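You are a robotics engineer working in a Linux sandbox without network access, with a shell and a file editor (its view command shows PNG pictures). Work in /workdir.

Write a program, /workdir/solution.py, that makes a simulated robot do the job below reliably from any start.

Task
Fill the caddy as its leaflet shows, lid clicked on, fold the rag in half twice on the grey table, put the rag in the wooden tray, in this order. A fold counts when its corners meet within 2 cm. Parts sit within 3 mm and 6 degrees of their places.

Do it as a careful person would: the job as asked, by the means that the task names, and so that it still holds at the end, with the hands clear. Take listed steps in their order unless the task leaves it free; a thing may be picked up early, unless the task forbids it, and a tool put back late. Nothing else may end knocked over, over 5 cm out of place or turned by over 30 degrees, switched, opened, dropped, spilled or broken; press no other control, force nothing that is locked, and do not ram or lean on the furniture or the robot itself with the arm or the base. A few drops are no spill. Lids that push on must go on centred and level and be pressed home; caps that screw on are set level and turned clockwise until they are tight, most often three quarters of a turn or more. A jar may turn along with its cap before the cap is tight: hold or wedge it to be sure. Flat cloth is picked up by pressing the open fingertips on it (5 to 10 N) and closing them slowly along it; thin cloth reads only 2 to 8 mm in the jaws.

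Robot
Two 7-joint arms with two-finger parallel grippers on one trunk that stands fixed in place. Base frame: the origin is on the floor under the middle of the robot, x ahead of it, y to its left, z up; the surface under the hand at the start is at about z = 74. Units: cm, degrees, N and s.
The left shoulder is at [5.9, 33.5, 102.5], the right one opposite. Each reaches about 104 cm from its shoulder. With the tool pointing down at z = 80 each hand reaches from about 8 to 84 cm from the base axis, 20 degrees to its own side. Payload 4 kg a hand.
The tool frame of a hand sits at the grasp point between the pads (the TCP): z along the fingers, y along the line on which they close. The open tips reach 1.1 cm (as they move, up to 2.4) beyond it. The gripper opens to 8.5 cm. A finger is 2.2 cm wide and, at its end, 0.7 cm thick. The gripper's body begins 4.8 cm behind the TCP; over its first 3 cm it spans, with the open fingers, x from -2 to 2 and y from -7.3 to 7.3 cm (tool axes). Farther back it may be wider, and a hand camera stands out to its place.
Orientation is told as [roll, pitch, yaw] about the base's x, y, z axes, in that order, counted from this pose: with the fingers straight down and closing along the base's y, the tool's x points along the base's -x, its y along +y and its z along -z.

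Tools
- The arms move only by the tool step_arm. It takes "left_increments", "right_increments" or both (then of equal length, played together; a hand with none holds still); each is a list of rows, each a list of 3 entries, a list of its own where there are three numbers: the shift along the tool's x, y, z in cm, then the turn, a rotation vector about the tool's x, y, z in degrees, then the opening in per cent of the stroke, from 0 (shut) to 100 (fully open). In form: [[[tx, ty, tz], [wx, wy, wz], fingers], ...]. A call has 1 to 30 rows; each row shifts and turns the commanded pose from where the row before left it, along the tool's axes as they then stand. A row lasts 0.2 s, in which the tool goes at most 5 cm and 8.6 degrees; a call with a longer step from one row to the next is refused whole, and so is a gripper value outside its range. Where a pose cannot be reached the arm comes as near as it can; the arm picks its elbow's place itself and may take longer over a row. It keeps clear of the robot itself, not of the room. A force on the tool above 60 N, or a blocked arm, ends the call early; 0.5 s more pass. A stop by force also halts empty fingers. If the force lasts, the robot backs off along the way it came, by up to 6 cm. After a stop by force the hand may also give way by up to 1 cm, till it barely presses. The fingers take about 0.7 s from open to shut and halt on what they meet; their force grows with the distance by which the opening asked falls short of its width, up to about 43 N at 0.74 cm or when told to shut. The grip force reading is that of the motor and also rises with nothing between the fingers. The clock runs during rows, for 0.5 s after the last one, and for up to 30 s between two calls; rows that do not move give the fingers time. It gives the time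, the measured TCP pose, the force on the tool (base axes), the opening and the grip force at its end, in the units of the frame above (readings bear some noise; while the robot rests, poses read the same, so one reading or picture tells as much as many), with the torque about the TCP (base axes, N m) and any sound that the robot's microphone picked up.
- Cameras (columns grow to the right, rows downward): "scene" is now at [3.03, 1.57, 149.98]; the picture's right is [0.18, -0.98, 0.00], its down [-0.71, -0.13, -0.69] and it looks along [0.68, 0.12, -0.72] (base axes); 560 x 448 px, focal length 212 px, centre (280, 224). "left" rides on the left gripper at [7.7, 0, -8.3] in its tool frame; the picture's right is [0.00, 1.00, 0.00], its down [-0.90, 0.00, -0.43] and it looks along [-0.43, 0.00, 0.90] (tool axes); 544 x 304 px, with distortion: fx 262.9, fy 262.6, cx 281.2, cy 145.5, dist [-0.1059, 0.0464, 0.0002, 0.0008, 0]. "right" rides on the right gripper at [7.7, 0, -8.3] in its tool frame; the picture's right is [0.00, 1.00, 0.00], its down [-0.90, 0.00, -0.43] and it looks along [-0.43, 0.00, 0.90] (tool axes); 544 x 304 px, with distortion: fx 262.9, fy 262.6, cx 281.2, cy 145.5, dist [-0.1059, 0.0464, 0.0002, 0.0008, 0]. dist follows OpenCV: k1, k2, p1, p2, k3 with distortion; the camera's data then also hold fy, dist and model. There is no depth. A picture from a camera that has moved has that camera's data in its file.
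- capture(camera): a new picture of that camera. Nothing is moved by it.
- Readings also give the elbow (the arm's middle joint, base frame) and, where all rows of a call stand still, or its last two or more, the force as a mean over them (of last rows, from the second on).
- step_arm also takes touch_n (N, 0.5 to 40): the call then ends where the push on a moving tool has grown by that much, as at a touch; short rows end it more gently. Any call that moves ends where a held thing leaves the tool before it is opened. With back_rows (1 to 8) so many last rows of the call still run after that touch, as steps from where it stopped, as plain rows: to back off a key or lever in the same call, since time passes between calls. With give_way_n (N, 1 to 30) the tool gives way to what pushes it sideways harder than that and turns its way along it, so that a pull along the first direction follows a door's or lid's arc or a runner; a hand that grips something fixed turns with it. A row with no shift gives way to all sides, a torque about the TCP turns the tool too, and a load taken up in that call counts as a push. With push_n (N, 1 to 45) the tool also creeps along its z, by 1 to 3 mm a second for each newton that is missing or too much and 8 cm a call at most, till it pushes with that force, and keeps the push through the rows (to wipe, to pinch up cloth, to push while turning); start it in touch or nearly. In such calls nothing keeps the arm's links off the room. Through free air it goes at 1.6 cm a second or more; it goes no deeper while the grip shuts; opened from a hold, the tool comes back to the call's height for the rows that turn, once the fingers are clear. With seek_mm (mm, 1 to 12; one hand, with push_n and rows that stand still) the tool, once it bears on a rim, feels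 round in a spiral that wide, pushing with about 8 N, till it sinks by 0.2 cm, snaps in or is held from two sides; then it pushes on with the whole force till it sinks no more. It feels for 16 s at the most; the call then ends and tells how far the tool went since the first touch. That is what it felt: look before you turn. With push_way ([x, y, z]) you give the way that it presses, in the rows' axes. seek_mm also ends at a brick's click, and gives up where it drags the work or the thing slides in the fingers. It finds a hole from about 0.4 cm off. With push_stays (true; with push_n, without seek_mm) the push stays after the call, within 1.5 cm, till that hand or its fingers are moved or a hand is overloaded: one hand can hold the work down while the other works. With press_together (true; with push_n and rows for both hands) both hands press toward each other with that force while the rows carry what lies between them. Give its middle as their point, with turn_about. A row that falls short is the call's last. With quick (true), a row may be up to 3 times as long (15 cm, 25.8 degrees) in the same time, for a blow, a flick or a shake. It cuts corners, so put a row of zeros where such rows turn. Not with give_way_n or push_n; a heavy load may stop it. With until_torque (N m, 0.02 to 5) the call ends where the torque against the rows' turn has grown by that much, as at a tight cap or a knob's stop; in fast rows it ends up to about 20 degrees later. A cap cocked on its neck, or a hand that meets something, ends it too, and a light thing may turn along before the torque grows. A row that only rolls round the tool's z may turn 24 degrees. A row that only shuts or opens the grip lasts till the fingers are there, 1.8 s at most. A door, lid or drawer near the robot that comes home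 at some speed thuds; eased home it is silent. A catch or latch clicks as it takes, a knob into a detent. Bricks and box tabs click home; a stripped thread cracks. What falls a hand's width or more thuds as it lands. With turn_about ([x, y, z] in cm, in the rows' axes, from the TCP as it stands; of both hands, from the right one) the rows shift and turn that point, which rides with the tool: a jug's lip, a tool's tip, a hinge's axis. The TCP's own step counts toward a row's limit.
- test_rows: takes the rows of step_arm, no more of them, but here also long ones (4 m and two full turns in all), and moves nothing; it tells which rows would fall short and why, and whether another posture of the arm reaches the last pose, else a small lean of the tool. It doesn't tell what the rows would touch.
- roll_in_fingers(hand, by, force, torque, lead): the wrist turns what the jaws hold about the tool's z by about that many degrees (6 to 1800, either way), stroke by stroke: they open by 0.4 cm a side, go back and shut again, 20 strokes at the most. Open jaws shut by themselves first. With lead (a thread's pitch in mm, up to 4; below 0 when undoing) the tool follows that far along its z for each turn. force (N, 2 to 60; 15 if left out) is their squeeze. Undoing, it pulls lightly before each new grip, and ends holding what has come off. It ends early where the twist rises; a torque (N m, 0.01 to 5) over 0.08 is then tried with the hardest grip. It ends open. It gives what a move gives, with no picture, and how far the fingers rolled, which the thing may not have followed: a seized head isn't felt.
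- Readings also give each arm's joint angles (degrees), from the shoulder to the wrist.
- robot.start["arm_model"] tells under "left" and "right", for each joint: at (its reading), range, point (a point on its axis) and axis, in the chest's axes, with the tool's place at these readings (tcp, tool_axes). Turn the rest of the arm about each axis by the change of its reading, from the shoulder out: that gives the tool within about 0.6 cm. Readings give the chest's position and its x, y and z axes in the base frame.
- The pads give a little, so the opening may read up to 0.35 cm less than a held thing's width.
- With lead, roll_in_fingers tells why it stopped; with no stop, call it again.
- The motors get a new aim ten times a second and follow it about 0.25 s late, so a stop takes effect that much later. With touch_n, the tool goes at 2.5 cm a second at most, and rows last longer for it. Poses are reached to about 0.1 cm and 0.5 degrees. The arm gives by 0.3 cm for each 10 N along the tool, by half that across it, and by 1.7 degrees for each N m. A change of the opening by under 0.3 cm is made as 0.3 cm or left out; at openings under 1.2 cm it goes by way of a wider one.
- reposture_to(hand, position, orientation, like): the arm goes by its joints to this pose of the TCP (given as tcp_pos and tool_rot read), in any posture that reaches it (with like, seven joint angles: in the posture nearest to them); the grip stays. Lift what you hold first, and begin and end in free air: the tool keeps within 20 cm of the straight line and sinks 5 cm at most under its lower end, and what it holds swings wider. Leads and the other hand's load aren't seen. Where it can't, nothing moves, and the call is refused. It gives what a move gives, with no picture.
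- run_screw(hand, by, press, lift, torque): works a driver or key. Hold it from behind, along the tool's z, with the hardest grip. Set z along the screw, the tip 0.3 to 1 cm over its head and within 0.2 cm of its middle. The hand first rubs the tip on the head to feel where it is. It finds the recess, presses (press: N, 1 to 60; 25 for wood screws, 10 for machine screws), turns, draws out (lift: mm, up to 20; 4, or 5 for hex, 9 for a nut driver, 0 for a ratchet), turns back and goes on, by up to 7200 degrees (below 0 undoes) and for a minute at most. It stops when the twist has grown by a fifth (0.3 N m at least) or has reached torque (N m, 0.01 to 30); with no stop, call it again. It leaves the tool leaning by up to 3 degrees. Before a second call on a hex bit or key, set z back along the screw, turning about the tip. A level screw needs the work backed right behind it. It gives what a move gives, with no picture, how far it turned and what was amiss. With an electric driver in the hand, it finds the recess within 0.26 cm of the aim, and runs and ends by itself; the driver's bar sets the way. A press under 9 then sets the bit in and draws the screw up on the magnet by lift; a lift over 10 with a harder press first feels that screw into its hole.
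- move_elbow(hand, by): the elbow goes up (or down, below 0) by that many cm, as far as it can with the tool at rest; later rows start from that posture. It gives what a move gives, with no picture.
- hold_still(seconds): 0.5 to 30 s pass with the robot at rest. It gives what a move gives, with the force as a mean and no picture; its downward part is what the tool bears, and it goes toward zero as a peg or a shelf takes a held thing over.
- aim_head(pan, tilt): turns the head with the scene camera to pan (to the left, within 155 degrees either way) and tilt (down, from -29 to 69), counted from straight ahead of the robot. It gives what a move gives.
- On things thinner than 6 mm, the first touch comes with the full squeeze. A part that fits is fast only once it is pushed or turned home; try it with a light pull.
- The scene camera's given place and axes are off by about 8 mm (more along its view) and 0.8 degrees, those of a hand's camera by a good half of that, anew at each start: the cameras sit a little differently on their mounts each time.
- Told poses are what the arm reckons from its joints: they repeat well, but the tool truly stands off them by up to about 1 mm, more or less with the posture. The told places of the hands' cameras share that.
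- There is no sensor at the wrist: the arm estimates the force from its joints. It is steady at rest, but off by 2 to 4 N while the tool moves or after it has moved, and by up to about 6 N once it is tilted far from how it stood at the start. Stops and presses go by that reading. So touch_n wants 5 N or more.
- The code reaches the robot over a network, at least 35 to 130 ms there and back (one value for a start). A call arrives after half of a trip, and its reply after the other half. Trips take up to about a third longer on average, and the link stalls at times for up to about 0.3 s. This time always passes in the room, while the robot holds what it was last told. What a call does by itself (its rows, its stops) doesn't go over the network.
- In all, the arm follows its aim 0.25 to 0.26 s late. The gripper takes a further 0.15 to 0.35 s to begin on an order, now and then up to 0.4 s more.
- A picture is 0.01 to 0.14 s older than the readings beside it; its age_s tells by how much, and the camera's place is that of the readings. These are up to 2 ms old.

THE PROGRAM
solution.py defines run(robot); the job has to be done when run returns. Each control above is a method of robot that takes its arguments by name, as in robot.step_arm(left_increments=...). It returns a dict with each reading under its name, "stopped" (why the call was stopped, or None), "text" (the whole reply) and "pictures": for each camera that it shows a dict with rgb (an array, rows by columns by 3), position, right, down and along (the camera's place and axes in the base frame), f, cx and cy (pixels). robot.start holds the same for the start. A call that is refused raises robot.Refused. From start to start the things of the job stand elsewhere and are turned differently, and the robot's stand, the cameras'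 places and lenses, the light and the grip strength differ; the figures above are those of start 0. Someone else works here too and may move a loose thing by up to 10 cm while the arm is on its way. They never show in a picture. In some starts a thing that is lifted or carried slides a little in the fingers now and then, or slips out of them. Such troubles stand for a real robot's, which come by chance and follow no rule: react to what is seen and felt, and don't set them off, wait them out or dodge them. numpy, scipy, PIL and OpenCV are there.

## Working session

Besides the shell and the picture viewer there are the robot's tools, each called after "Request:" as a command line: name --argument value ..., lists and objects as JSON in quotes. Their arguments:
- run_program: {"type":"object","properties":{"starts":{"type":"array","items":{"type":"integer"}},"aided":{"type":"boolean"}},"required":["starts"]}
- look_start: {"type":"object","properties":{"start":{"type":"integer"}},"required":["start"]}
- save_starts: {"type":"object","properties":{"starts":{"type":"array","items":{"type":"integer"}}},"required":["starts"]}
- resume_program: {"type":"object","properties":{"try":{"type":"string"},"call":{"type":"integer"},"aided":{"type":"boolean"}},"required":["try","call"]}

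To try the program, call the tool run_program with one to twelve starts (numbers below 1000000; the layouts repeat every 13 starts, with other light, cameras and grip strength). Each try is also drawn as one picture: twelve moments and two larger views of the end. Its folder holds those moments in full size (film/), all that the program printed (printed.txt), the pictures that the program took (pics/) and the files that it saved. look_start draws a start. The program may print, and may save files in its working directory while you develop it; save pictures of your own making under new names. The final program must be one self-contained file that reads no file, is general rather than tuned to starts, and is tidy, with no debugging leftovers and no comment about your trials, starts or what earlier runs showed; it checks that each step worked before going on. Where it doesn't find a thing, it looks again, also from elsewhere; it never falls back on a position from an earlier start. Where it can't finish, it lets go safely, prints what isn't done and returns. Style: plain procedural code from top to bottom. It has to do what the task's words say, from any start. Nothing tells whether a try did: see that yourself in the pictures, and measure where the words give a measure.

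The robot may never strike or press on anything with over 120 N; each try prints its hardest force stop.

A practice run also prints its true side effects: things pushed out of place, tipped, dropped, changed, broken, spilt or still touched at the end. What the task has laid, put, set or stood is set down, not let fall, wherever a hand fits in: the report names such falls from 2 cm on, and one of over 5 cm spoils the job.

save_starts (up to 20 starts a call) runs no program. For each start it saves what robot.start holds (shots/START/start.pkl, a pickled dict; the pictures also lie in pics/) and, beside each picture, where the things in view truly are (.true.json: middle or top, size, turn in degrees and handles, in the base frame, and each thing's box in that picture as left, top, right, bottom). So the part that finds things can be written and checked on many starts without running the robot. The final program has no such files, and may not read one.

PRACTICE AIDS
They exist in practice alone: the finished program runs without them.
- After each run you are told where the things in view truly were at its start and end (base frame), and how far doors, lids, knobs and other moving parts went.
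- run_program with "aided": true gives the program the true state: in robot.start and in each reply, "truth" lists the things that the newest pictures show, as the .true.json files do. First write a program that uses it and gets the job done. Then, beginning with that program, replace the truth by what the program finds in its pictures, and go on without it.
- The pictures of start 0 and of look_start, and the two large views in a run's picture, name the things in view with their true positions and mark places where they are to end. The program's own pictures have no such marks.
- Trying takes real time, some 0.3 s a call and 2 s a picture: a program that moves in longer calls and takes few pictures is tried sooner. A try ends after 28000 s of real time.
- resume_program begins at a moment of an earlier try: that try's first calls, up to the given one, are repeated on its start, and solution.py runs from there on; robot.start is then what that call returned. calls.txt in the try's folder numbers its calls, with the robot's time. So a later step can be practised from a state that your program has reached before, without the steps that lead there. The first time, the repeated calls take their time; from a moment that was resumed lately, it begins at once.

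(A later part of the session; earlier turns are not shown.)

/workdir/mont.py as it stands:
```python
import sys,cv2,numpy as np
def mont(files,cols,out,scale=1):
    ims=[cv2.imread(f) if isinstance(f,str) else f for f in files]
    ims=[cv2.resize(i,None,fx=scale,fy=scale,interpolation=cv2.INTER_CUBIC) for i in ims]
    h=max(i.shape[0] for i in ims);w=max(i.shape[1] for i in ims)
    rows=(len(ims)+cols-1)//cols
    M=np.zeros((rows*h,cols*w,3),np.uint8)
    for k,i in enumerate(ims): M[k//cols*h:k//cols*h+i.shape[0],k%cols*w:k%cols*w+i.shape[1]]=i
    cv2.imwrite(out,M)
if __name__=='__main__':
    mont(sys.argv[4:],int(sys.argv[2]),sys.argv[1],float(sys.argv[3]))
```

Request:
run_program --starts '[0,1,4,6,10,13,14,17,19,23]' --aided true

```text
start 0: the program ran to its end; ended at 98 s after 32 calls; force stops 0; side effects: none; picture: runs/015_start0/film.png
truly, at the start (base frame, cm): paste caddy middle [49.2, -24.7, 75.4], turned -88.0 degrees; paste jar middle [71.3, -11.2, 77.0], turned 64.0 degrees; sponge damper middle [70.8, -19.3, 75.7], turned -79.0 degrees; round brush middle [60.2, -26.9, 75.9], turned -76.0 degrees; jar lid middle [80.4, -25.3, 74.7], turned -108.0 degrees; rag middle [59.5, 10.2, 74.1], its own corners [[44.0, 29.0, 74.1], [44.1, -7.2, 74.1], [74.1, -8.0, 74.1], [74.0, 28.2, 74.3]], 100% lying open; grey table top [70.3, 11.0, 74.0], turned -90.0 degrees; wooden tray top [59.3, 46.5, 74.5], turned -90.0 degrees; brush rest middle [59.7, -25.4, 74.9], turned -76.0 degrees
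truly, at the end (base frame, cm): paste caddy middle [49.2, -24.7, 75.4], turned -88.0 degrees; paste jar middle [71.3, -11.2, 77.0], turned 64.0 degrees; sponge damper middle [70.8, -19.3, 75.7], turned -79.0 degrees; round brush middle [60.2, -26.9, 75.9], turned -76.0 degrees; jar lid middle [80.4, -25.3, 74.7], turned -108.0 degrees; rag middle [54.3, 11.8, 74.5], its own corners [[46.1, 4.3, 74.6], [47.7, 3.0, 74.6], [47.1, 2.5, 74.1], [46.3, 4.4, 74.4]], 29% lying open; wooden tray top [59.3, 46.5, 74.5], turned -90.0 degrees; brush rest middle [59.7, -25.4, 74.9], turned -76.0 degrees; leaflet middle [88.9, 11.3, 87.3], turned -91.0 degrees; wooden tray middle [59.3, 46.5, 75.5], turned -90.0 degrees

start 1: the program ran to its end; ended at 87 s after 32 calls; force stops 0; side effects: none; picture: runs/015_start1/film.png
truly, at the start (base frame, cm): paste caddy middle [46.6, -33.9, 75.4], turned 108.0 degrees; paste jar middle [66.6, -29.0, 77.0], turned 3.0 degrees; sponge damper middle [69.1, -39.9, 75.7], turned -18.0 degrees; round brush middle [59.5, -38.5, 75.9], turned -86.0 degrees; jar lid middle [70.6, -48.4, 74.7], turned 173.0 degrees; rag middle [56.9, -2.7, 74.1], its own corners [[40.3, 15.1, 74.1], [42.6, -21.0, 74.1], [72.6, -19.9, 74.1], [70.3, 16.2, 74.3]], 100% lying open; grey table top [65.3, -4.0, 74.0], turned -90.0 degrees; wooden tray top [54.3, 31.5, 74.5], turned -90.0 degrees; brush rest middle [59.2, -37.1, 74.9], turned -86.0 degrees; wooden tray middle [54.3, 31.5, 75.5], turned -90.0 degrees; leaflet middle [83.3, -3.4, 87.3], turned -89.0 degrees
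truly, at the end (base frame, cm): paste caddy middle [46.6, -33.9, 75.4], turned 108.0 degrees; paste jar middle [66.6, -29.0, 77.0], turned 3.0 degrees; sponge damper middle [69.1, -39.9, 75.7], turned -18.0 degrees; round brush middle [59.5, -38.5, 75.9], turned -86.0 degrees; jar lid middle [70.6, -48.4, 74.7], turned 173.0 degrees; rag middle [49.1, -2.0, 74.6], its own corners [[36.4, -5.1, 74.1], [44.9, -13.6, 74.2], [42.3, -11.2, 74.1], [38.1, -2.5, 74.1]], 33% lying open; grey table top [65.3, -4.0, 74.0], turned -90.0 degrees; wooden tray top [54.3, 31.5, 74.5], turned -90.0 degrees; brush rest middle [59.2, -37.1, 74.9], turned -86.0 degrees; leaflet middle [83.3, -3.4, 87.3], turned -89.0 degrees; wooden tray middle [54.3, 31.5, 75.5], turned -90.0 degrees

start 4: the program ran to its end; ended at 84 s after 32 calls; force stops 0; side effects: none; picture: runs/015_start4/film.png
truly, at the start (base frame, cm): paste caddy middle [37.7, -38.2, 75.4], turned 91.0 degrees; paste jar middle [52.9, -26.2, 77.0], turned 166.0 degrees; sponge damper middle [58.3, -37.6, 75.7], turned -145.0 degrees; round brush middle [50.0, -41.5, 75.9], turned -89.0 degrees; jar lid middle [68.3, -46.8, 74.7], turned -25.0 degrees; rag middle [51.4, -1.0, 74.1], its own corners [[34.8, 16.9, 74.1], [37.0, -19.3, 74.1], [67.1, -18.3, 74.1], [64.8, 17.8, 74.3]], 100% lying open; grey table top [60.3, -4.0, 74.0], turned -90.0 degrees; wooden tray top [49.3, 31.5, 74.5], turned -90.0 degrees; brush rest middle [49.8, -40.0, 74.9], turned -89.0 degrees
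truly, at the end (base frame, cm): paste caddy middle [37.7, -38.2, 75.4], turned 91.0 degrees; paste jar middle [52.9, -26.2, 77.0], turned 166.0 degrees; sponge damper middle [58.3, -37.6, 75.7], turned -145.0 degrees; round brush middle [50.0, -41.5, 75.9], turned -89.0 degrees; jar lid middle [68.3, -46.8, 74.7], turned -25.0 degrees; rag middle [44.8, -4.2, 74.7], its own corners [[34.7, -11.6, 74.1], [38.0, -13.2, 74.5], [38.6, -13.2, 74.1], [37.8, -11.2, 74.2]], 29% lying open; grey table top [60.3, -4.0, 74.0], turned -90.0 degrees; wooden tray top [49.3, 31.5, 74.5], turned -90.0 degrees; brush rest middle [49.8, -40.0, 74.9], turned -89.0 degrees; leaflet middle [78.1, 3.1, 87.3], turned -92.0 degrees; wooden tray middle [49.3, 31.5, 75.5], turned -90.0 degrees

start 6: the program ran to its end; ended at 94 s after 32 calls; force stops 0; side effects: none; picture: runs/015_start6/film.png
truly, at the start (base frame, cm): paste caddy middle [34.9, -36.4, 75.4], turned -76.0 degrees; paste jar middle [56.5, -43.9, 77.0], turned 159.0 degrees; sponge damper middle [48.9, -49.3, 75.7], turned 84.0 degrees; round brush middle [51.8, -30.7, 75.9], turned -109.0 degrees; jar lid middle [70.3, -31.9, 74.7], turned -17.0 degrees; rag middle [46.5, -6.0, 74.1], its own corners [[30.4, 12.3, 74.1], [31.6, -23.9, 74.1], [61.6, -23.8, 74.1], [60.4, 12.5, 74.3]], 100% lying open; grey table top [55.3, -4.0, 74.0], turned -90.0 degrees; wooden tray top [44.3, 31.5, 74.5], turned -90.0 degrees; brush rest middle [52.1, -29.2, 74.9], turned -109.0 degrees; leaflet middle [72.6, 1.4, 87.3], turned -87.0 degrees
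truly, at the end (base frame, cm): paste caddy middle [34.9, -36.4, 75.4], turned -76.0 degrees; paste jar middle [56.5, -43.9, 77.0], turned 159.0 degrees; sponge damper middle [48.9, -49.3, 75.7], turned 84.0 degrees; round brush middle [51.8, -30.7, 75.9], turned -109.0 degrees; jar lid middle [70.3, -31.9, 74.7], turned -17.0 degrees; rag middle [39.2, -3.4, 74.7], its own corners [[30.4, -11.6, 74.1], [32.0, -12.0, 74.6], [32.1, -11.7, 74.1], [30.7, -9.7, 74.2]], 26% lying open; grey table top [55.3, -4.0, 74.0], turned -90.0 degrees; wooden tray top [44.3, 31.5, 74.5], turned -90.0 degrees; brush rest middle [52.1, -29.2, 74.9], turned -109.0 degrees; leaflet middle [72.6, 1.4, 87.3], turned -87.0 degrees; wooden tray middle [44.3, 31.5, 75.5], turned -90.0 degrees

start 10: the program ran to its end; ended at 93 s after 32 calls; force stops 0; side effects: none; picture: runs/015_start10/film.png
truly, at the start (base frame, cm): paste caddy middle [40.3, -34.6, 75.4], turned -56.0 degrees; paste jar middle [64.2, -27.8, 77.0], turned -100.0 degrees; sponge damper middle [69.5, -37.4, 75.7], turned -107.0 degrees; round brush middle [54.0, -28.5, 75.9], turned -90.0 degrees; jar lid middle [59.9, -37.3, 74.7], turned -167.0 degrees; rag middle [48.5, 6.7, 74.1], its own corners [[32.5, 25.1, 74.1], [33.6, -11.1, 74.1], [63.6, -11.1, 74.1], [62.5, 25.1, 74.3]], 100% lying open; grey table top [60.3, 6.0, 74.0], turned -90.0 degrees; wooden tray top [49.3, 41.5, 74.5], turned -90.0 degrees; leaflet middle [77.8, 0.9, 87.3], turned -91.0 degrees; brush rest middle [53.8, -27.0, 74.9], turned -90.0 degrees
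truly, at the end (base frame, cm): paste caddy middle [40.3, -34.6, 75.4], turned -56.0 degrees; paste jar middle [64.2, -27.8, 77.0], turned -100.0 degrees; sponge damper middle [69.5, -37.4, 75.7], turned -107.0 degrees; round brush middle [54.0, -28.5, 75.9], turned -90.0 degrees; jar lid middle [59.9, -37.3, 74.7], turned -167.0 degrees; rag middle [44.6, 5.7, 74.8], its own corners [[34.5, -2.6, 74.1], [37.8, -3.7, 74.4], [41.4, -4.1, 74.1], [37.7, -1.7, 74.1]], 29% lying open; grey table top [60.3, 6.0, 74.0], turned -90.0 degrees; wooden tray top [49.3, 41.5, 74.5], turned -90.0 degrees; brush rest middle [53.8, -27.0, 74.9], turned -90.0 degrees; leaflet middle [77.8, 0.9, 87.3], turned -91.0 degrees; wooden tray middle [49.3, 41.5, 75.5], turned -90.0 degrees

start 13: the program ran to its end; ended at 108 s after 31 calls; force stops 0; side effects: none; picture: runs/015_start13/film.png
truly, at the start (base frame, cm): paste caddy middle [49.2, -24.7, 75.4], turned -88.0 degrees; paste jar middle [71.3, -11.2, 77.0], turned 64.0 degrees; sponge damper middle [70.8, -19.3, 75.7], turned -79.0 degrees; round brush middle [60.2, -26.8, 75.9], turned -76.0 degrees; jar lid middle [80.4, -25.3, 74.7], turned -108.0 degrees; rag middle [59.5, 10.2, 74.1], its own corners [[44.0, 29.0, 74.1], [44.1, -7.2, 74.1], [74.1, -8.0, 74.1], [74.0, 28.2, 74.3]], 100% lying open; grey table top [70.3, 11.0, 74.0], turned -90.0 degrees; wooden tray top [59.3, 46.5, 74.5], turned -90.0 degrees; brush rest middle [59.7, -25.4, 74.9], turned -76.0 degrees; leaflet middle [88.9, 11.3, 87.3], turned -91.0 degrees; wooden tray middle [59.3, 46.5, 75.5], turned -90.0 degrees
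truly, at the end (base frame, cm): paste caddy middle [49.2, -24.7, 75.4], turned -88.0 degrees; paste jar middle [71.3, -11.2, 77.0], turned 64.0 degrees; sponge damper middle [70.8, -19.3, 75.7], turned -79.0 degrees; round brush middle [60.2, -26.8, 75.9], turned -76.0 degrees; jar lid middle [80.4, -25.3, 74.7], turned -108.0 degrees; rag middle [55.0, 12.2, 74.4], its own corners [[45.8, 4.5, 74.1], [46.6, 5.8, 74.1], [43.9, 7.8, 74.1], [47.0, 5.4, 74.1]], 29% lying open; wooden tray top [59.3, 46.5, 74.5], turned -90.0 degrees; leaflet middle [88.9, 11.3, 87.3], turned -91.0 degrees; brush rest middle [59.7, -25.4, 74.9], turned -76.0 degrees; wooden tray middle [59.3, 46.5, 75.5], turned -90.0 degrees

start 14: the program ran to its end; ended at 99 s after 31 calls; force stops 0; side effects: none; picture: runs/015_start14/film.png
truly, at the start (base frame, cm): paste caddy middle [46.6, -33.9, 75.4], turned 108.0 degrees; paste jar middle [66.6, -29.0, 77.0], turned 3.0 degrees; sponge damper middle [69.1, -40.0, 75.7], turned -18.0 degrees; round brush middle [59.5, -38.6, 75.9], turned -86.0 degrees; jar lid middle [70.6, -48.4, 74.7], turned 173.0 degrees; rag middle [56.9, -2.7, 74.1], its own corners [[40.3, 15.1, 74.1], [42.6, -21.0, 74.1], [72.6, -20.0, 74.1], [70.3, 16.2, 74.3]], 100% lying open; grey table top [65.3, -4.0, 74.0], turned -90.0 degrees; wooden tray top [54.3, 31.5, 74.5], turned -90.0 degrees; brush rest middle [59.2, -37.1, 74.9], turned -86.0 degrees; leaflet middle [83.3, -3.4, 87.3], turned -89.0 degrees; wooden tray middle [54.3, 31.5, 75.5], turned -90.0 degrees
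truly, at the end (base frame, cm): paste caddy middle [46.6, -33.9, 75.4], turned 108.0 degrees; paste jar middle [66.6, -29.0, 77.0], turned 3.0 degrees; sponge damper middle [69.1, -40.0, 75.7], turned -18.0 degrees; round brush middle [59.5, -38.6, 75.9], turned -86.0 degrees; jar lid middle [70.6, -48.4, 74.7], turned 173.0 degrees; rag middle [50.4, -3.1, 74.5], its own corners [[40.5, -10.0, 74.1], [43.1, -10.1, 74.1], [40.7, -9.4, 74.1], [40.9, -8.4, 74.3]], 26% lying open; wooden tray top [54.3, 31.5, 74.5], turned -90.0 degrees; brush rest middle [59.2, -37.1, 74.9], turned -86.0 degrees; leaflet middle [83.3, -3.4, 87.3], turned -89.0 degrees; wooden tray middle [54.3, 31.5, 75.5], turned -90.0 degrees

start 17: the program ran to its end; ended at 105 s after 31 calls; force stops 0; side effects: none; picture: runs/015_start17/film.png
truly, at the start (base frame, cm): paste caddy middle [37.7, -38.2, 75.4], turned 91.0 degrees; paste jar middle [52.9, -26.2, 77.0], turned 166.0 degrees; sponge damper middle [58.3, -37.6, 75.7], turned -145.0 degrees; round brush middle [50.0, -41.5, 75.9], turned -89.0 degrees; jar lid middle [68.3, -46.8, 74.7], turned -25.0 degrees; rag middle [51.4, -1.0, 74.1], its own corners [[34.8, 16.9, 74.1], [37.0, -19.3, 74.1], [67.1, -18.3, 74.1], [64.8, 17.8, 74.3]], 100% lying open; grey table top [60.3, -4.0, 74.0], turned -90.0 degrees; wooden tray top [49.3, 31.5, 74.5], turned -90.0 degrees; brush rest middle [49.8, -40.0, 74.9], turned -89.0 degrees
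truly, at the end (base frame, cm): paste caddy middle [37.7, -38.2, 75.4], turned 91.0 degrees; paste jar middle [52.9, -26.2, 77.0], turned 166.0 degrees; sponge damper middle [58.3, -37.6, 75.7], turned -145.0 degrees; round brush middle [50.0, -41.5, 75.9], turned -89.0 degrees; jar lid middle [68.3, -46.8, 74.7], turned -25.0 degrees; rag middle [45.6, -3.1, 74.5], its own corners [[35.4, -9.4, 74.2], [37.9, -10.5, 74.1], [35.7, -9.0, 74.1], [36.0, -7.9, 74.3]], 27% lying open; grey table top [60.3, -4.0, 74.0], turned -90.0 degrees; wooden tray top [49.3, 31.5, 74.5], turned -90.0 degrees; brush rest middle [49.8, -40.0, 74.9], turned -89.0 degrees; leaflet middle [78.1, 3.1, 87.3], turned -92.0 degrees; wooden tray middle [49.3, 31.5, 75.5], turned -90.0 degrees

start 19: the program ran to its end; ended at 89 s after 31 calls; force stops 0; side effects: none; picture: runs/015_start19/film.png
truly, at the start (base frame, cm): paste caddy middle [34.9, -36.4, 75.4], turned -76.0 degrees; paste jar middle [56.5, -43.9, 77.0], turned 159.0 degrees; sponge damper middle [48.9, -49.3, 75.7], turned 84.0 degrees; round brush middle [51.8, -30.7, 75.9], turned -109.0 degrees; jar lid middle [70.3, -31.9, 74.7], turned -17.0 degrees; rag middle [46.5, -6.0, 74.1], its own corners [[30.4, 12.3, 74.1], [31.6, -23.9, 74.1], [61.6, -23.8, 74.1], [60.4, 12.5, 74.3]], 100% lying open; grey table top [55.3, -4.0, 74.0], turned -90.0 degrees; wooden tray top [44.3, 31.5, 74.5], turned -90.0 degrees; leaflet middle [72.6, 1.4, 87.3], turned -87.0 degrees; brush rest middle [52.1, -29.2, 74.9], turned -109.0 degrees; wooden tray middle [44.3, 31.5, 75.5], turned -90.0 degrees
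truly, at the end (base frame, cm): paste caddy middle [34.9, -36.4, 75.4], turned -76.0 degrees; paste jar middle [56.5, -43.9, 77.0], turned 159.0 degrees; sponge damper middle [48.9, -49.3, 75.7], turned 84.0 degrees; round brush middle [51.8, -30.7, 75.9], turned -109.0 degrees; jar lid middle [70.3, -31.9, 74.7], turned -17.0 degrees; rag middle [40.2, -3.2, 74.5], its own corners [[30.7, -10.2, 74.4], [32.3, -10.3, 74.1], [30.6, -9.8, 74.1], [31.4, -9.3, 74.3]], 27% lying open; grey table top [55.3, -4.0, 74.0], turned -90.0 degrees; wooden tray top [44.3, 31.5, 74.5], turned -90.0 degrees; brush rest middle [52.1, -29.2, 74.9], turned -109.0 degrees; leaflet middle [72.6, 1.4, 87.3], turned -87.0 degrees; wooden tray middle [44.3, 31.5, 75.5], turned -90.0 degrees

start 23: the program ran to its end; ended at 92 s after 31 calls; force stops 0; side effects: none; picture: runs/015_start23/film.png
truly, at the start (base frame, cm): paste caddy middle [40.3, -34.6, 75.4], turned -56.0 degrees; paste jar middle [64.2, -27.8, 77.0], turned -100.0 degrees; sponge damper middle [69.5, -37.4, 75.7], turned -107.0 degrees; round brush middle [54.0, -28.5, 75.9], turned -90.0 degrees; jar lid middle [59.9, -37.3, 74.7], turned -167.0 degrees; rag middle [48.5, 6.7, 74.1], its own corners [[32.5, 25.1, 74.1], [33.6, -11.1, 74.1], [63.6, -11.1, 74.1], [62.5, 25.1, 74.3]], 100% lying open; grey table top [60.3, 6.0, 74.0], turned -90.0 degrees; wooden tray top [49.3, 41.5, 74.5], turned -90.0 degrees; brush rest middle [53.8, -27.0, 74.9], turned -90.0 degrees; leaflet middle [77.8, 0.9, 87.3], turned -91.0 degrees
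truly, at the end (base frame, cm): paste caddy middle [40.3, -34.6, 75.4], turned -56.0 degrees; paste jar middle [64.2, -27.8, 77.0], turned -100.0 degrees; sponge damper middle [69.5, -37.4, 75.7], turned -107.0 degrees; round brush middle [54.0, -28.5, 75.9], turned -90.0 degrees; jar lid middle [59.9, -37.3, 74.7], turned -167.0 degrees; rag middle [45.3, 7.1, 74.5], its own corners [[36.0, -0.2, 74.2], [37.2, 0.5, 74.1], [34.2, 2.3, 74.1], [37.1, 0.3, 74.2]], 28% lying open; grey table top [60.3, 6.0, 74.0], turned -90.0 degrees; wooden tray top [49.3, 41.5, 74.5], turned -90.0 degrees; brush rest middle [53.8, -27.0, 74.9], turned -90.0 degrees; leaflet middle [77.8, 0.9, 87.3], turned -91.0 degrees; wooden tray middle [49.3, 41.5, 75.5], turned -90.0 degrees
```

```bash
cd /workdir && grep -hE '^(=|!!)' runs/015*/log.txt | cut -c1-220
```

```text
== start 0
= hang1 (+0.5 +15.4 -0.2) (-0.0 +14.5 +0.2) (-0.8 -15.4 -0.1) (+0.3 -14.6 -0.1) z -17.1
!! None ['right hand out of reach, approached as far as the arm can: row 22 (row 22: joint 4 at its end (1 is at the sho']
!! None ['right hand out of reach, approached as far as the arm can: row 2 (row 2: joint 4 at its end (1 is at the shoul']
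!! None ['right hand out of reach, approached as far as the arm can: row 2 (row 2: joint 4 at its end (1 is at the shoul']
= fold1B [0.2, 0.2] [-1.1  0.8 -0.2] [-1.1  0.5 -0.1] 75.6
= hang [0.89, 0.4] [0.89, 0.4] (-1.3 +0.9 -0.4) (-2.0 +0.1 +1.3) (+1.7 -1.4 -0.2) (+1.6 +0.4 -0.6) z -13.5
= laid (-0.7 +0.8 +0.2) (+0.9 -0.6 +0.2) (+0.3 -1.1 -0.3) (-0.5 +0.8 -0.0) 2.1
!! None ['right hand out of reach, approached as far as the arm can: row 3 (row 3: joint 4 at its end (1 is at the shoul']
!! None ['right hand out of reach, approached as far as the arm can: row 2 (row 2: joint 4 at its end (1 is at the shoul']
= end  (-0.7 +0.7 +0.2) (+0.9 -0.6 +0.2) (+0.3 -1.1 -0.3) (-0.5 +0.9 -0.0) MAX 2.1 top 77.5 0.29 at [ 5.5 -7.4  0.4]
== start 1
!! None ['left hand out of reach, approached as far as the arm can: row 13 (row 13: joint 4 at its end (1 is at the shou']
= hang1 (+0.7 +15.3 +0.7) (-1.4 +14.4 +1.4) (-0.3 -15.2 -0.9) (+1.0 -14.5 -1.0) z -17.6
= fold1B [0.2, 0.32] [-0.8 -0.2 -0.2] [-0.9  0.1 -0.1] 75.6
= hang [1.0, 0.65] [1.0, 0.36] (-4.2 +4.4 -2.1) (-0.6 -3.8 +3.6) (+3.1 -3.2 +0.6) (+1.6 +2.6 -2.1) z -13.8
= laid (-3.7 +2.8 -0.0) (+3.7 -4.7 +0.1) (+2.1 -3.5 -0.0) (-2.0 +5.3 -0.0) 11.5
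= end  (-4.0 +3.0 -0.0) (+4.5 -5.5 +0.1) (+1.9 -3.1 -0.0) (-2.3 +5.6 -0.0) MAX 13.0 top 77.2 0.33 at [ 4.1 -4.1  0.1]
== start 10
= hang1 (+0.5 +15.9 +0.5) (-1.3 +14.0 +0.7) (-0.7 -15.9 -0.5) (+1.4 -14.1 -0.5) z -16.5
= fold1B [0.19, 0.32] [-1.8  0.5 -0.2] [-1.8  0.2  0. ] 75.8
= hang [0.59, 0.73] [0.41, 0.35] (-1.3 +0.2 -2.4) (-1.3 -0.8 +1.0) (+2.9 -0.6 +1.1) (-0.4 +1.2 +0.3) z -12.6
= laid (-3.3 +0.4 -0.1) (-0.0 -0.7 +0.2) (+3.6 -1.1 -0.1) (-0.1 +1.3 -0.1) 7.1
= end  (-3.3 +0.4 -0.1) (-0.0 -0.7 +0.2) (+3.6 -1.1 -0.1) (-0.1 +1.3 -0.1) MAX 7.1 top 76.9 0.29 at [ 6.5 -9.   0.2]
== start 13
!! None ['right hand out of reach, approached as far as the arm can: row 2 (row 2: joint 4, 6 at its end (1 is at the sh']
= fold1A [0.29, 0.19] [-0.6  0.8  0.1] [-0.2  0.6  0.2] 75.5
= hang [0.45, 0.38] [0.26, 0.38] (-3.5 -0.8 +0.7) (+1.9 -0.2 +0.2) (+1.9 +1.4 -2.4) (-0.4 -0.4 +1.3) z -16.4
= laid (+0.0 -1.4 +0.0) (+0.8 -0.1 +0.0) (-2.0 +1.9 +0.0) (+1.1 -0.5 +0.0) 3.9
!! None ['right hand out of reach, approached as far as the arm can: row 4 (row 4: joint 4 at its end (1 is at the shoul']
!! None ['right hand out of reach, approached as far as the arm can: row 2 (row 2: joint 4 at its end (1 is at the shoul']
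= end  (-0.0 -1.4 +0.0) (+0.8 -0.1 +0.0) (-1.9 +1.9 +0.0) (+1.2 -0.5 +0.0) MAX 3.9 top 76.4 0.29 at [ 4.5 -5.1  0.1]
== start 14
= fold1A [0.25, 0.21] [-1.   0.7  0.1] [-0.4  0.6  0.2] 75.5
= hang [0.32, 0.51] [0.29, 0.47] (-1.4 -0.2 -0.3) (+0.8 -0.5 +1.0) (+1.0 -0.6 -0.5) (-0.5 +1.3 -0.1) z -16.6
= laid (-0.8 -0.5 -0.0) (+1.8 -0.6 -0.0) (-0.6 +0.1 -0.0) (-0.4 +1.1 +0.2) 2.8
= end  (-0.8 -0.5 -0.0) (+1.8 -0.6 -0.0) (-0.6 +0.1 -0.0) (-0.4 +1.1 +0.2) MAX 2.8 top 77.2 0.26 at [ 5.  -5.5  0.1]
== start 17
= fold1A [0.24, 0.19] [-0.7  1.3  0.1] [-0.5  0.6  0.2] 75.5
= hang [0.51, 0.64] [0.51, 0.64] (-2.0 +0.5 -0.3) (+1.5 -1.8 +1.3) (+1.2 -0.3 -0.8) (-0.7 +1.6 -0.3) z -16.3
= laid (-0.9 -0.2 +0.0) (+1.6 -1.3 -0.1) (-0.5 +0.2 -0.1) (-0.2 +1.3 +0.1) 3.2
= end  (-0.9 -0.2 +0.0) (+1.6 -1.3 -0.1) (-0.5 +0.2 -0.1) (-0.2 +1.3 +0.1) MAX 3.2 top 77.1 0.27 at [ 5.  -5.2  0.2]
== start 19
= fold1A [0.24, 0.24] [-0.5  1.2  0.1] [-0.5  0.5  0.2] 75.5
= hang [0.32, 0.77] [0.27, 0.77] (-2.7 +0.0 -0.3) (+2.4 -0.6 +0.7) (+2.2 +0.1 -0.5) (-1.8 +0.5 +0.2) z -16.4
= laid (-0.5 -0.3 +0.2) (+1.0 -0.4 -0.1) (-0.7 +0.1 -0.1) (+0.1 +0.6 +0.1) 1.8
= end  (-0.6 -0.3 +0.2) (+1.0 -0.4 -0.1) (-0.6 +0.1 -0.1) (+0.1 +0.6 +0.1) MAX 1.8 top 76.6 0.27 at [ 5.  -5.9  0.2]
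== start 23
= fold1A [0.24, 0.28] [-0.7  0.8  0.1] [-0.3  0.6  0.2] 75.5
= hang [0.68, 0.36] [0.24, 0.36] (-1.8 -0.7 +0.5) (+1.3 -0.3 +0.7) (+1.7 +1.2 -2.0) (-1.1 -0.2 +0.8) z -16.8
= laid (-0.1 -0.9 +0.0) (+1.1 -0.2 -0.1) (-1.9 +1.6 -0.1) (+1.0 -0.4 +0.0) 3.5
= end  (-0.1 -0.9 +0.0) (+1.1 -0.2 -0.1) (-1.9 +1.6 -0.1) (+1.0 -0.4 +0.0) MAX 3.5 top 76.5 0.28 at [ 4.8 -5.3  0.2]
== start 4
= hang1 (+0.9 +16.0 +0.8) (-0.5 +13.8 +0.7) (-0.7 -15.9 -0.8) (+0.3 -13.9 -0.7) z -16.2
= fold1B [0.22, 0.22] [-2.1  0.9 -0.2] [-2.1  0.4  0. ] 75.9
= hang [0.32, 0.83] [0.32, 0.79] (-1.2 +1.0 -2.7) (-1.0 -0.4 +0.8) (+1.8 -1.4 +1.5) (+0.3 +0.7 +0.5) z -12.3
= laid (-2.7 +0.6 -0.1) (+0.7 -0.9 +0.2) (+1.3 -0.8 -0.1) (+0.5 +1.2 +0.0) 4.2
= end  (-2.6 +0.7 -0.1) (+0.7 -0.9 +0.3) (+1.3 -0.9 -0.1) (+0.5 +1.1 -0.0) MAX 4.2 top 77.8 0.29 at [ 6.  -8.3  0.2]
== start 6
= hang1 (+0.3 +15.5 +0.1) (-0.7 +14.4 +0.5) (-0.8 -15.4 -0.3) (+1.2 -14.5 -0.3) z -17.0
= fold1B [0.2, 0.23] [-0.9 -0.1 -0.2] [-0.9  0.2 -0.1] 75.5
= hang [0.79, 0.43] [0.76, 0.43] (-1.1 +0.5 -0.8) (-0.9 +0.1 +0.9) (+1.9 -1.2 +0.6) (+0.2 +0.6 -0.8) z -13.3
= laid (-0.9 -0.4 -0.2) (+0.7 -0.7 +0.3) (+0.8 -0.4 -0.2) (-0.7 +1.6 -0.0) 2.7
= end  (-0.9 -0.3 -0.2) (+0.7 -0.8 +0.3) (+0.8 -0.4 -0.2) (-0.6 +1.6 -0.0) MAX 2.7 top 77.2 0.26 at [ 5.  -7.2  0.2]
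```

```bash
cd /workdir && ls runs | head -40 | tr '\n' ' '; ls runs/004_start* | head -30; for d in runs/004_start* runs/005_start* ; do echo "## $d"; cat $d/printed.txt $d/log.txt 2>/dev/null | cut -c1-210 | head -14; done | head -80
```

```text
002_start1 003_start1 004_start1 004_start3 004_start9 005_start1 005_start3 005_start9 006_start1 006_start3 006_start9 007_start1 007_start3 007_start9 008_start0 008_start1 008_start2 008_start3 008_start4 008_start9 009_start0 009_start1 009_start10 009_start11 009_start12 009_start2 009_start3 009_start4 009_start5 009_start6 009_start7 009_start9 010_start10 010_start11 010_start4 010_start5 010_start6 010_start7 011_start10 011_start11 runs/004_start1:
calls.txt
film
film.png
pics
printed.txt
solution.py

runs/004_start3:
calls.txt
film
film.png
pics
printed.txt
solution.py

runs/004_start9:
calls.txt
film
film.png
pics
printed.txt
solution.py
## runs/004_start1
variant 3 1.0
home t=16.6 | l [39.98 22.0 100.02] [0.2 0.0 -88.1] F[1.4 -1.7 -0.1] w8.52 0.0 J[16 10 -2 105 1 66 -110] e[13 32 144] | r [39.99 -25.05 99.99] [0.0 0.0 92.0] F[0.5 0.4 0.2] w8.52 0.0 J[13 9 0 106 0 65 -101] e[1
above t=18.6 | l [41.38 12.87 76.99] [-0.1 0.1 -88.1] F[0.3 0.1 -1.0] w2.95 0.1 J[27 38 -4 114 5 28 -126] e[29 22 136] | r [43.57 -18.73 77.04] [0.3 0.1 92.0] F[-1.2 0.1 1.5] w3.0 0.1 J[19 38 -2 114 2 28 -110] 
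push t=20.0 | l [41.55 12.9 76.42] [0.6 0.0 -87.9] F[-0.1 0.7 7.4] w3.04 0.8 
shut t=28.5 | l [41.48 12.81 76.56] [0.4 -0.3 -87.9] F[-0.5 -0.6 7.5] w0.16 0.1 
push t=29.9 | r [43.66 -18.71 76.46] [-0.1 0.1 91.9] F[-2.7 -0.7 5.4] w3.04 0.2 
shut t=33.3 | r [43.73 -18.67 76.58] [-0.4 -0.3 92.1] F[0.3 3.4 6.3] w0.2 15.7 
lift t=34.3 | l [42.28 13.03 80.3] [0.0 -0.1 -87.9] F[0.3 -0.8 -2.2] w0.0 20.9 | r [44.48 -18.71 80.36] [0.0 -0.2 92.0] F[-1.3 1.9 -1.9] w0.2 15.4 ['stopped in row 3 (left hand): the held thing left the tool; t
   rag [[39.9, 14.0, 74.1], [44.5, -20.6, 77.8], [70.6, -21.7, 74.1], [69.6, 14.5, 74.3]] top 78.3 0.99
mid t=37.9 | l [63.73 12.1 83.25] [-19.8 -0.1 -88.0] F[0.1 -0.9 2.1] w0.0 20.5 J[16 72 -4 24 -3 102 -110] e[45 22 116] | r [64.57 -19.77 83.16] [19.8 0.1 92.0] F[-0.9 -1.3 0.9] w0.2 14.5 J[11 69 0 30 -3 100 -99
   rag [[39.2, 2.1, 74.1], [63.7, -21.7, 80.9], [74.3, -21.3, 74.1], [66.3, 14.0, 74.3]] top 81.3 0.76
over t=39.4 | l [65.72 12.18 80.54] [-19.8 -0.1 -88.0] F[0.9 -1.5 0.6] w0.0 19.8 J[16 83 -3 3 -4 112 -110] e[46 22 108] | r [66.91 -19.66 80.11] [20.0 0.0 92.0] F[-2.1 1.9 0.0] w0.2 15.5 J[11 80 0 12 -3 108 -99
   rag [[39.8, 1.3, 74.1], [66.1, -21.6, 77.8], [74.3, -21.3, 74.1], [66.3, 14.0, 74.3]] top 78.2 0.74
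open t=42.2 | l [65.72 12.17 80.55] [-19.8 -0.1 -88.0] F[0.9 -1.4 0.7] w3.4 0.0 | r [66.93 -19.65 80.16] [20.0 0.0 92.0] F[-0.6 1.6 -0.5] w3.4 0.1 
## runs/004_start3
variant 4 2.7
home t=16.0 | l [40.01 21.94 99.98] [-0.1 0.0 -92.9] F[-0.6 0.3 -1.0] w8.52 0.1 J[16 10 -1 105 0 66 -105] e[13 32 144] | r [40.0 -25.02 100.03] [-0.2 0.2 87.1] F[1.5 1.1 0.4] w8.52 0.1 J[14 8 0 106 0 65 -106] e
above t=18.0 | l [43.45 20.18 76.93] [0.1 0.0 -92.9] F[1.0 0.5 -1.2] w4.0 0.0 J[17 37 -2 116 3 27 -109] e[30 26 136] | r [43.0 -11.52 77.03] [0.1 -0.1 87.3] F[0.6 -0.6 0.9] w4.0 0.0 J[28 40 -3 110 4 31 -126] e[
push t=19.4 | l [43.51 20.19 76.37] [0.2 0.0 -92.9] F[-0.5 0.7 9.1] w4.04 0.8 
shut t=29.3 | l [43.68 20.14 76.54] [0.1 0.1 -92.5] F[0.0 -0.7 7.3] w0.23 35.7 
push t=30.7 | r [43.02 -11.62 76.42] [-0.1 -0.2 87.3] F[-0.9 -1.0 5.8] w4.0 0.4 
shut t=40.0 | r [43.1 -11.59 76.57] [-0.4 -0.1 87.3] F[0.1 1.5 7.4] w0.29 8.7 
lift t=42.1 | l [46.32 20.05 88.91] [-0.2 0.2 -92.5] F[0.0 0.5 -0.7] w0.23 35.5 | r [45.85 -11.86 88.95] [0.0 -0.1 87.3] F[1.1 1.2 -0.6] w0.29 8.3 
   rag [[45.6, 22.3, 85.2], [45.1, -13.7, 85.1], [64.4, -15.0, 74.1], [65.1, 21.3, 74.3]] top 87.8 0.71
mid t=44.2 | l [56.58 19.5 83.09] [-19.8 -0.1 -92.5] F[-0.1 1.1 0.9] w0.23 36.0 J[12 55 -3 61 -2 83 -100] e[40 27 126] | r [56.19 -12.48 83.11] [19.7 0.1 87.5] F[0.8 0.3 0.2] w0.29 8.7 J[16 57 -5 58 -3 84 -111]
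   rag [[54.6, 21.8, 80.0], [54.0, -14.2, 79.8], [64.5, -15.0, 74.1], [64.8, 21.2, 74.3]] top 82.1 0.52
over t=46.0 | l [61.39 19.29 77.05] [-19.8 -0.1 -92.5] F[-0.7 -0.1 1.8] w0.23 36.1 J[11 67 -2 47 -2 85 -99] e[44 26 119] | r [60.94 -12.73 77.07] [20.2 0.1 87.5] F[0.9 2.7 0.1] w0.29 8.5 J[16 69 -4 42 -3 88 -10
   rag [[59.3, 21.6, 74.2], [58.4, -14.4, 74.5], [64.4, -15.0, 74.1], [65.4, 20.7, 74.3]] top 76.1 0.51
open t=53.2 | l [61.37 19.28 77.1] [-19.8 -0.1 -92.5] F[-0.8 0.8 1.8] w3.35 0.0 | r [60.92 -12.73 77.11] [20.1 0.1 87.5] F[1.0 2.2 0.8] w3.45 0.0 
## runs/004_start9
variant 2 0.4
home t=26.5 | l [40.03 22.0 99.96] [-0.2 0.0 -89.8] F[-1.1 -0.6 0.4] w8.52 0.0 J[15 10 -3 104 0 66 -108] e[13 32 144] | r [40.0 -24.99 100.0] [0.1 -0.2 90.4] F[-1.1 0.5 0.3] w8.52 0.0 J[10 9 -3 106 0 65 -103] e
above t=28.7 | l [40.04 24.32 77.0] [0.0 0.0 -89.9] F[-0.6 0.0 0.3] w2.0 0.1 J[13 34 -2 124 3 21 -107] e[29 28 137] | r [41.31 -7.46 76.95] [0.0 0.0 90.2] F[-1.1 0.5 0.5] w2.04 0.0 J[33 40 -4 108 5 32 -130] e[2
push t=30.2 | l [40.13 24.3 76.53] [0.3 0.0 -89.9] F[-1.5 0.6 6.1] w2.0 0.0 
shut t=33.8 | l [40.15 24.26 76.54] [0.1 -0.1 -89.7] F[-1.9 -1.8 9.1] w0.0 15.2 
push t=35.1 | r [41.37 -7.47 76.48] [-0.4 -0.1 90.1] F[-2.0 -0.5 7.1] w2.04 0.1 
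shut t=42.7 | r [41.41 -7.46 76.51] [-0.1 -0.1 90.1] F[-1.3 0.7 6.5] w0.16 0.1 
lift t=43.8 | l [41.06 24.34 80.34] [-0.1 0.0 -89.6] F[-0.2 -0.6 0.3] w0.0 14.6 | r [42.2 -7.53 80.39] [0.0 -0.1 90.1] F[-2.3 0.8 -0.5] w0.0 17.9 ['stopped in row 3 (left hand): the held thing left the tool; th
   rag [[39.3, 26.4, 74.1], [40.9, -9.5, 74.1], [70.4, -9.6, 74.1], [69.4, 26.6, 74.3]] top 74.3 1.0
mid t=47.8 | l [64.52 24.33 83.21] [-19.9 -0.2 -89.9] F[-1.4 0.1 -0.1] w0.0 16.1 J[7 67 0 35 -3 98 -97] e[45 29 119] | r [64.51 -7.4 83.77] [17.7 -0.2 90.3] F[-2.1 -0.5 0.7] w0.0 18.2 J[20 78 -4 8 -3 110 -112] 
   rag [[39.3, 26.4, 74.1], [40.9, -9.5, 74.1], [70.4, -9.6, 74.1], [69.4, 26.6, 74.3]] top 74.3 1.0
over t=48.7 | l [65.34 24.33 82.23] [-19.9 -0.2 -89.9] F[-0.4 -0.1 1.1] w0.0 15.6 J[7 70 0 31 -3 99 -97] e[45 29 117] | r [64.65 -7.4 83.56] [17.8 -0.1 90.3] F[-2.7 -1.0 0.9] w0.0 17.9 J[20 81 -4 2 -3 113 -112]
   rag [[39.3, 26.4, 74.1], [40.9, -9.5, 74.1], [70.4, -9.6, 74.1], [69.4, 26.6, 74.3]] top 74.3 1.0
open t=51.6 | l [65.33 24.33 82.25] [-19.9 -0.2 -89.9] F[-0.6 0.0 1.2] w3.4 0.1 | r [64.62 -7.38 83.58] [17.8 -0.1 90.3] F[-2.7 -0.7 1.6] w3.4 0.1 
## runs/005_start1
variant 4 4
shut t=29.5 | l [55.54 12.57 76.56] [0.3 -0.2 -87.9] F[-2.8 -0.7 8.3] w0.36 3.1 
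shut t=38.6 | r [57.45 -17.41 76.58] [-0.2 0.0 92.2] F[-2.2 2.2 6.6] w0.36 3.4 
lift t=41.9 | l [63.23 13.0 91.13] [-0.2 0.0 -87.9] F[-1.0 -0.7 -0.6] w0.24 24.7 | r [65.41 -17.23 91.29] [0.2 0.0 92.1] F[-2.2 3.8 0.4] w0.2 24.7 
   rag [[63.6, 16.4, 75.3], [65.4, -19.6, 75.3], [66.6, -20.5, 75.5], [63.9, 15.1, 75.5]] top 90.2 0.09
[1.3, 1.5, 36.0, 35.7, 37.0, 34.7]
laid t=45.7 | l [47.41 12.35 77.19] [25.3 0.2 -88.0] F[0.0 -1.4 -0.8] w0.24 24.6 | r [49.48 -17.83 76.99] [-25.0 0.2 92.3] F[-0.5 1.8 1.0] w0.2 24.7 
   rag [[61.2, 16.7, 74.1], [64.1, -19.3, 74.1], [64.0, -20.2, 74.2], [61.2, 15.8, 74.4]] top 76.2 0.52
[0.9, 0.9, 36.1, 36.1, 37.0, 35.2]
up t=49.9 | l [47.44 12.38 96.02] [0.1 -0.1 -87.8] F[-0.7 0.4 -1.3] w8.52 0.0 | r [49.48 -17.86 95.76] [0.0 -0.1 92.3] F[0.3 1.3 0.6] w8.52 0.1 
   rag [[60.4, 17.1, 74.1], [63.6, -19.1, 74.1], [63.6, -19.9, 74.3], [60.2, 16.2, 74.5]] top 75.6 0.53
[1.0, 0.8, 36.3, 36.3, 37.1, 35.5]
above t=55.8 | l [54.74 -2.08 77.13] [0.0 0.1 -174.9] F[0.4 0.4 0.1] w3.96 0.0 J[33 56 -5 70 6 54 -44] e[35 15 126] 
shut t=64.9 | l [54.89 -2.14 76.64] [0.0 0.6 -174.8] F[0.6 0.3 7.8] w0.76 6.5 
## runs/005_start3
variant 5 6
shut t=25.7 | l [55.92 18.76 76.55] [0.4 -0.1 -92.8] F[1.3 0.9 6.6] w0.23 35.9 
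shut t=30.8 | r [55.53 -11.3 76.54] [-0.3 -0.2 87.4] F[0.6 0.6 7.5] w0.2 36.0 
lift t=33.8 | l [63.54 18.48 91.3] [0.0 -0.2 -92.8] F[0.6 -0.3 0.2] w0.23 35.9 | r [63.21 -11.88 91.27] [0.1 -0.1 87.4] F[1.4 0.5 -1.8] w0.2 35.7 
   rag [[64.2, 21.9, 75.5], [63.0, -14.1, 75.3], [64.0, -15.1, 75.5], [65.4, 20.7, 75.9]] top 90.2 0.09
[1.7, 1.4, 36.0, 35.8, 37.0, 34.9]
laid t=37.6 | l [47.57 19.22 77.08] [25.0 -0.1 -92.9] F[-0.7 -2.0 0.0] w0.23 36.4 | r [47.24 -11.1 77.02] [-25.2 0.0 87.4] F[0.5 1.9 -1.0] w0.2 35.9 
   rag [[61.8, 22.4, 74.1], [61.5, -13.8, 74.1], [61.5, -14.6, 74.3], [61.5, 21.5, 74.4]] top 76.1 0.52
[1.0, 0.8, 36.2, 36.1, 37.0, 35.3]
up t=41.8 | l [47.57 19.23 95.88] [0.1 0.1 -92.7] F[-0.1 -0.8 -0.6] w8.52 0.0 | r [47.19 -11.11 95.85] [-0.1 -0.2 87.4] F[1.6 0.8 -2.0] w8.52 0.0 
   rag [[60.7, 22.6, 74.1], [60.6, -13.7, 74.1], [60.6, -14.5, 74.3], [60.5, 21.7, 74.4]] top 75.6 0.53
[1.0, 0.8, 36.3, 36.2, 37.1, 35.4]
above t=47.7 | l [53.12 4.02 76.93] [-0.1 0.2 -180.0] F[0.4 0.4 -0.8] w6.04 0.1 J[29 50 -5 83 6 47 -36] e[35 18 129] 
shut t=54.1 | l [53.29 4.01 76.62] [0.3 0.2 -179.8] F[0.1 0.7 6.5] w1.0 35.0 
## runs/005_start9
variant 6 8
shut t=41.8 | l [54.79 23.51 76.58] [0.1 0.0 -89.7] F[0.7 0.0 6.4] w0.44 2.6 
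shut t=51.4 | r [55.96 -6.58 76.52] [-0.3 -0.2 90.3] F[-1.6 2.5 6.7] w0.4 2.1 
lift t=54.5 | l [62.71 23.61 91.44] [-0.1 -0.1 -89.7] F[-0.4 0.6 0.8] w0.4 2.4 | r [63.95 -6.61 91.32] [0.1 -0.1 90.3] F[-2.0 0.5 0.5] w0.32 22.4 
```

```bash
cd /workdir && python3 - <<'EOF'
import glob
from mont import *
F=[]
for s in (14,19,23,6):
    f=sorted(glob.glob(f'runs/015_start{s}/pics/*left.png'));F+=f[-2:]
mont(F,2,'v/a.png',1.0)
EOF
```

```text
(no output)
```

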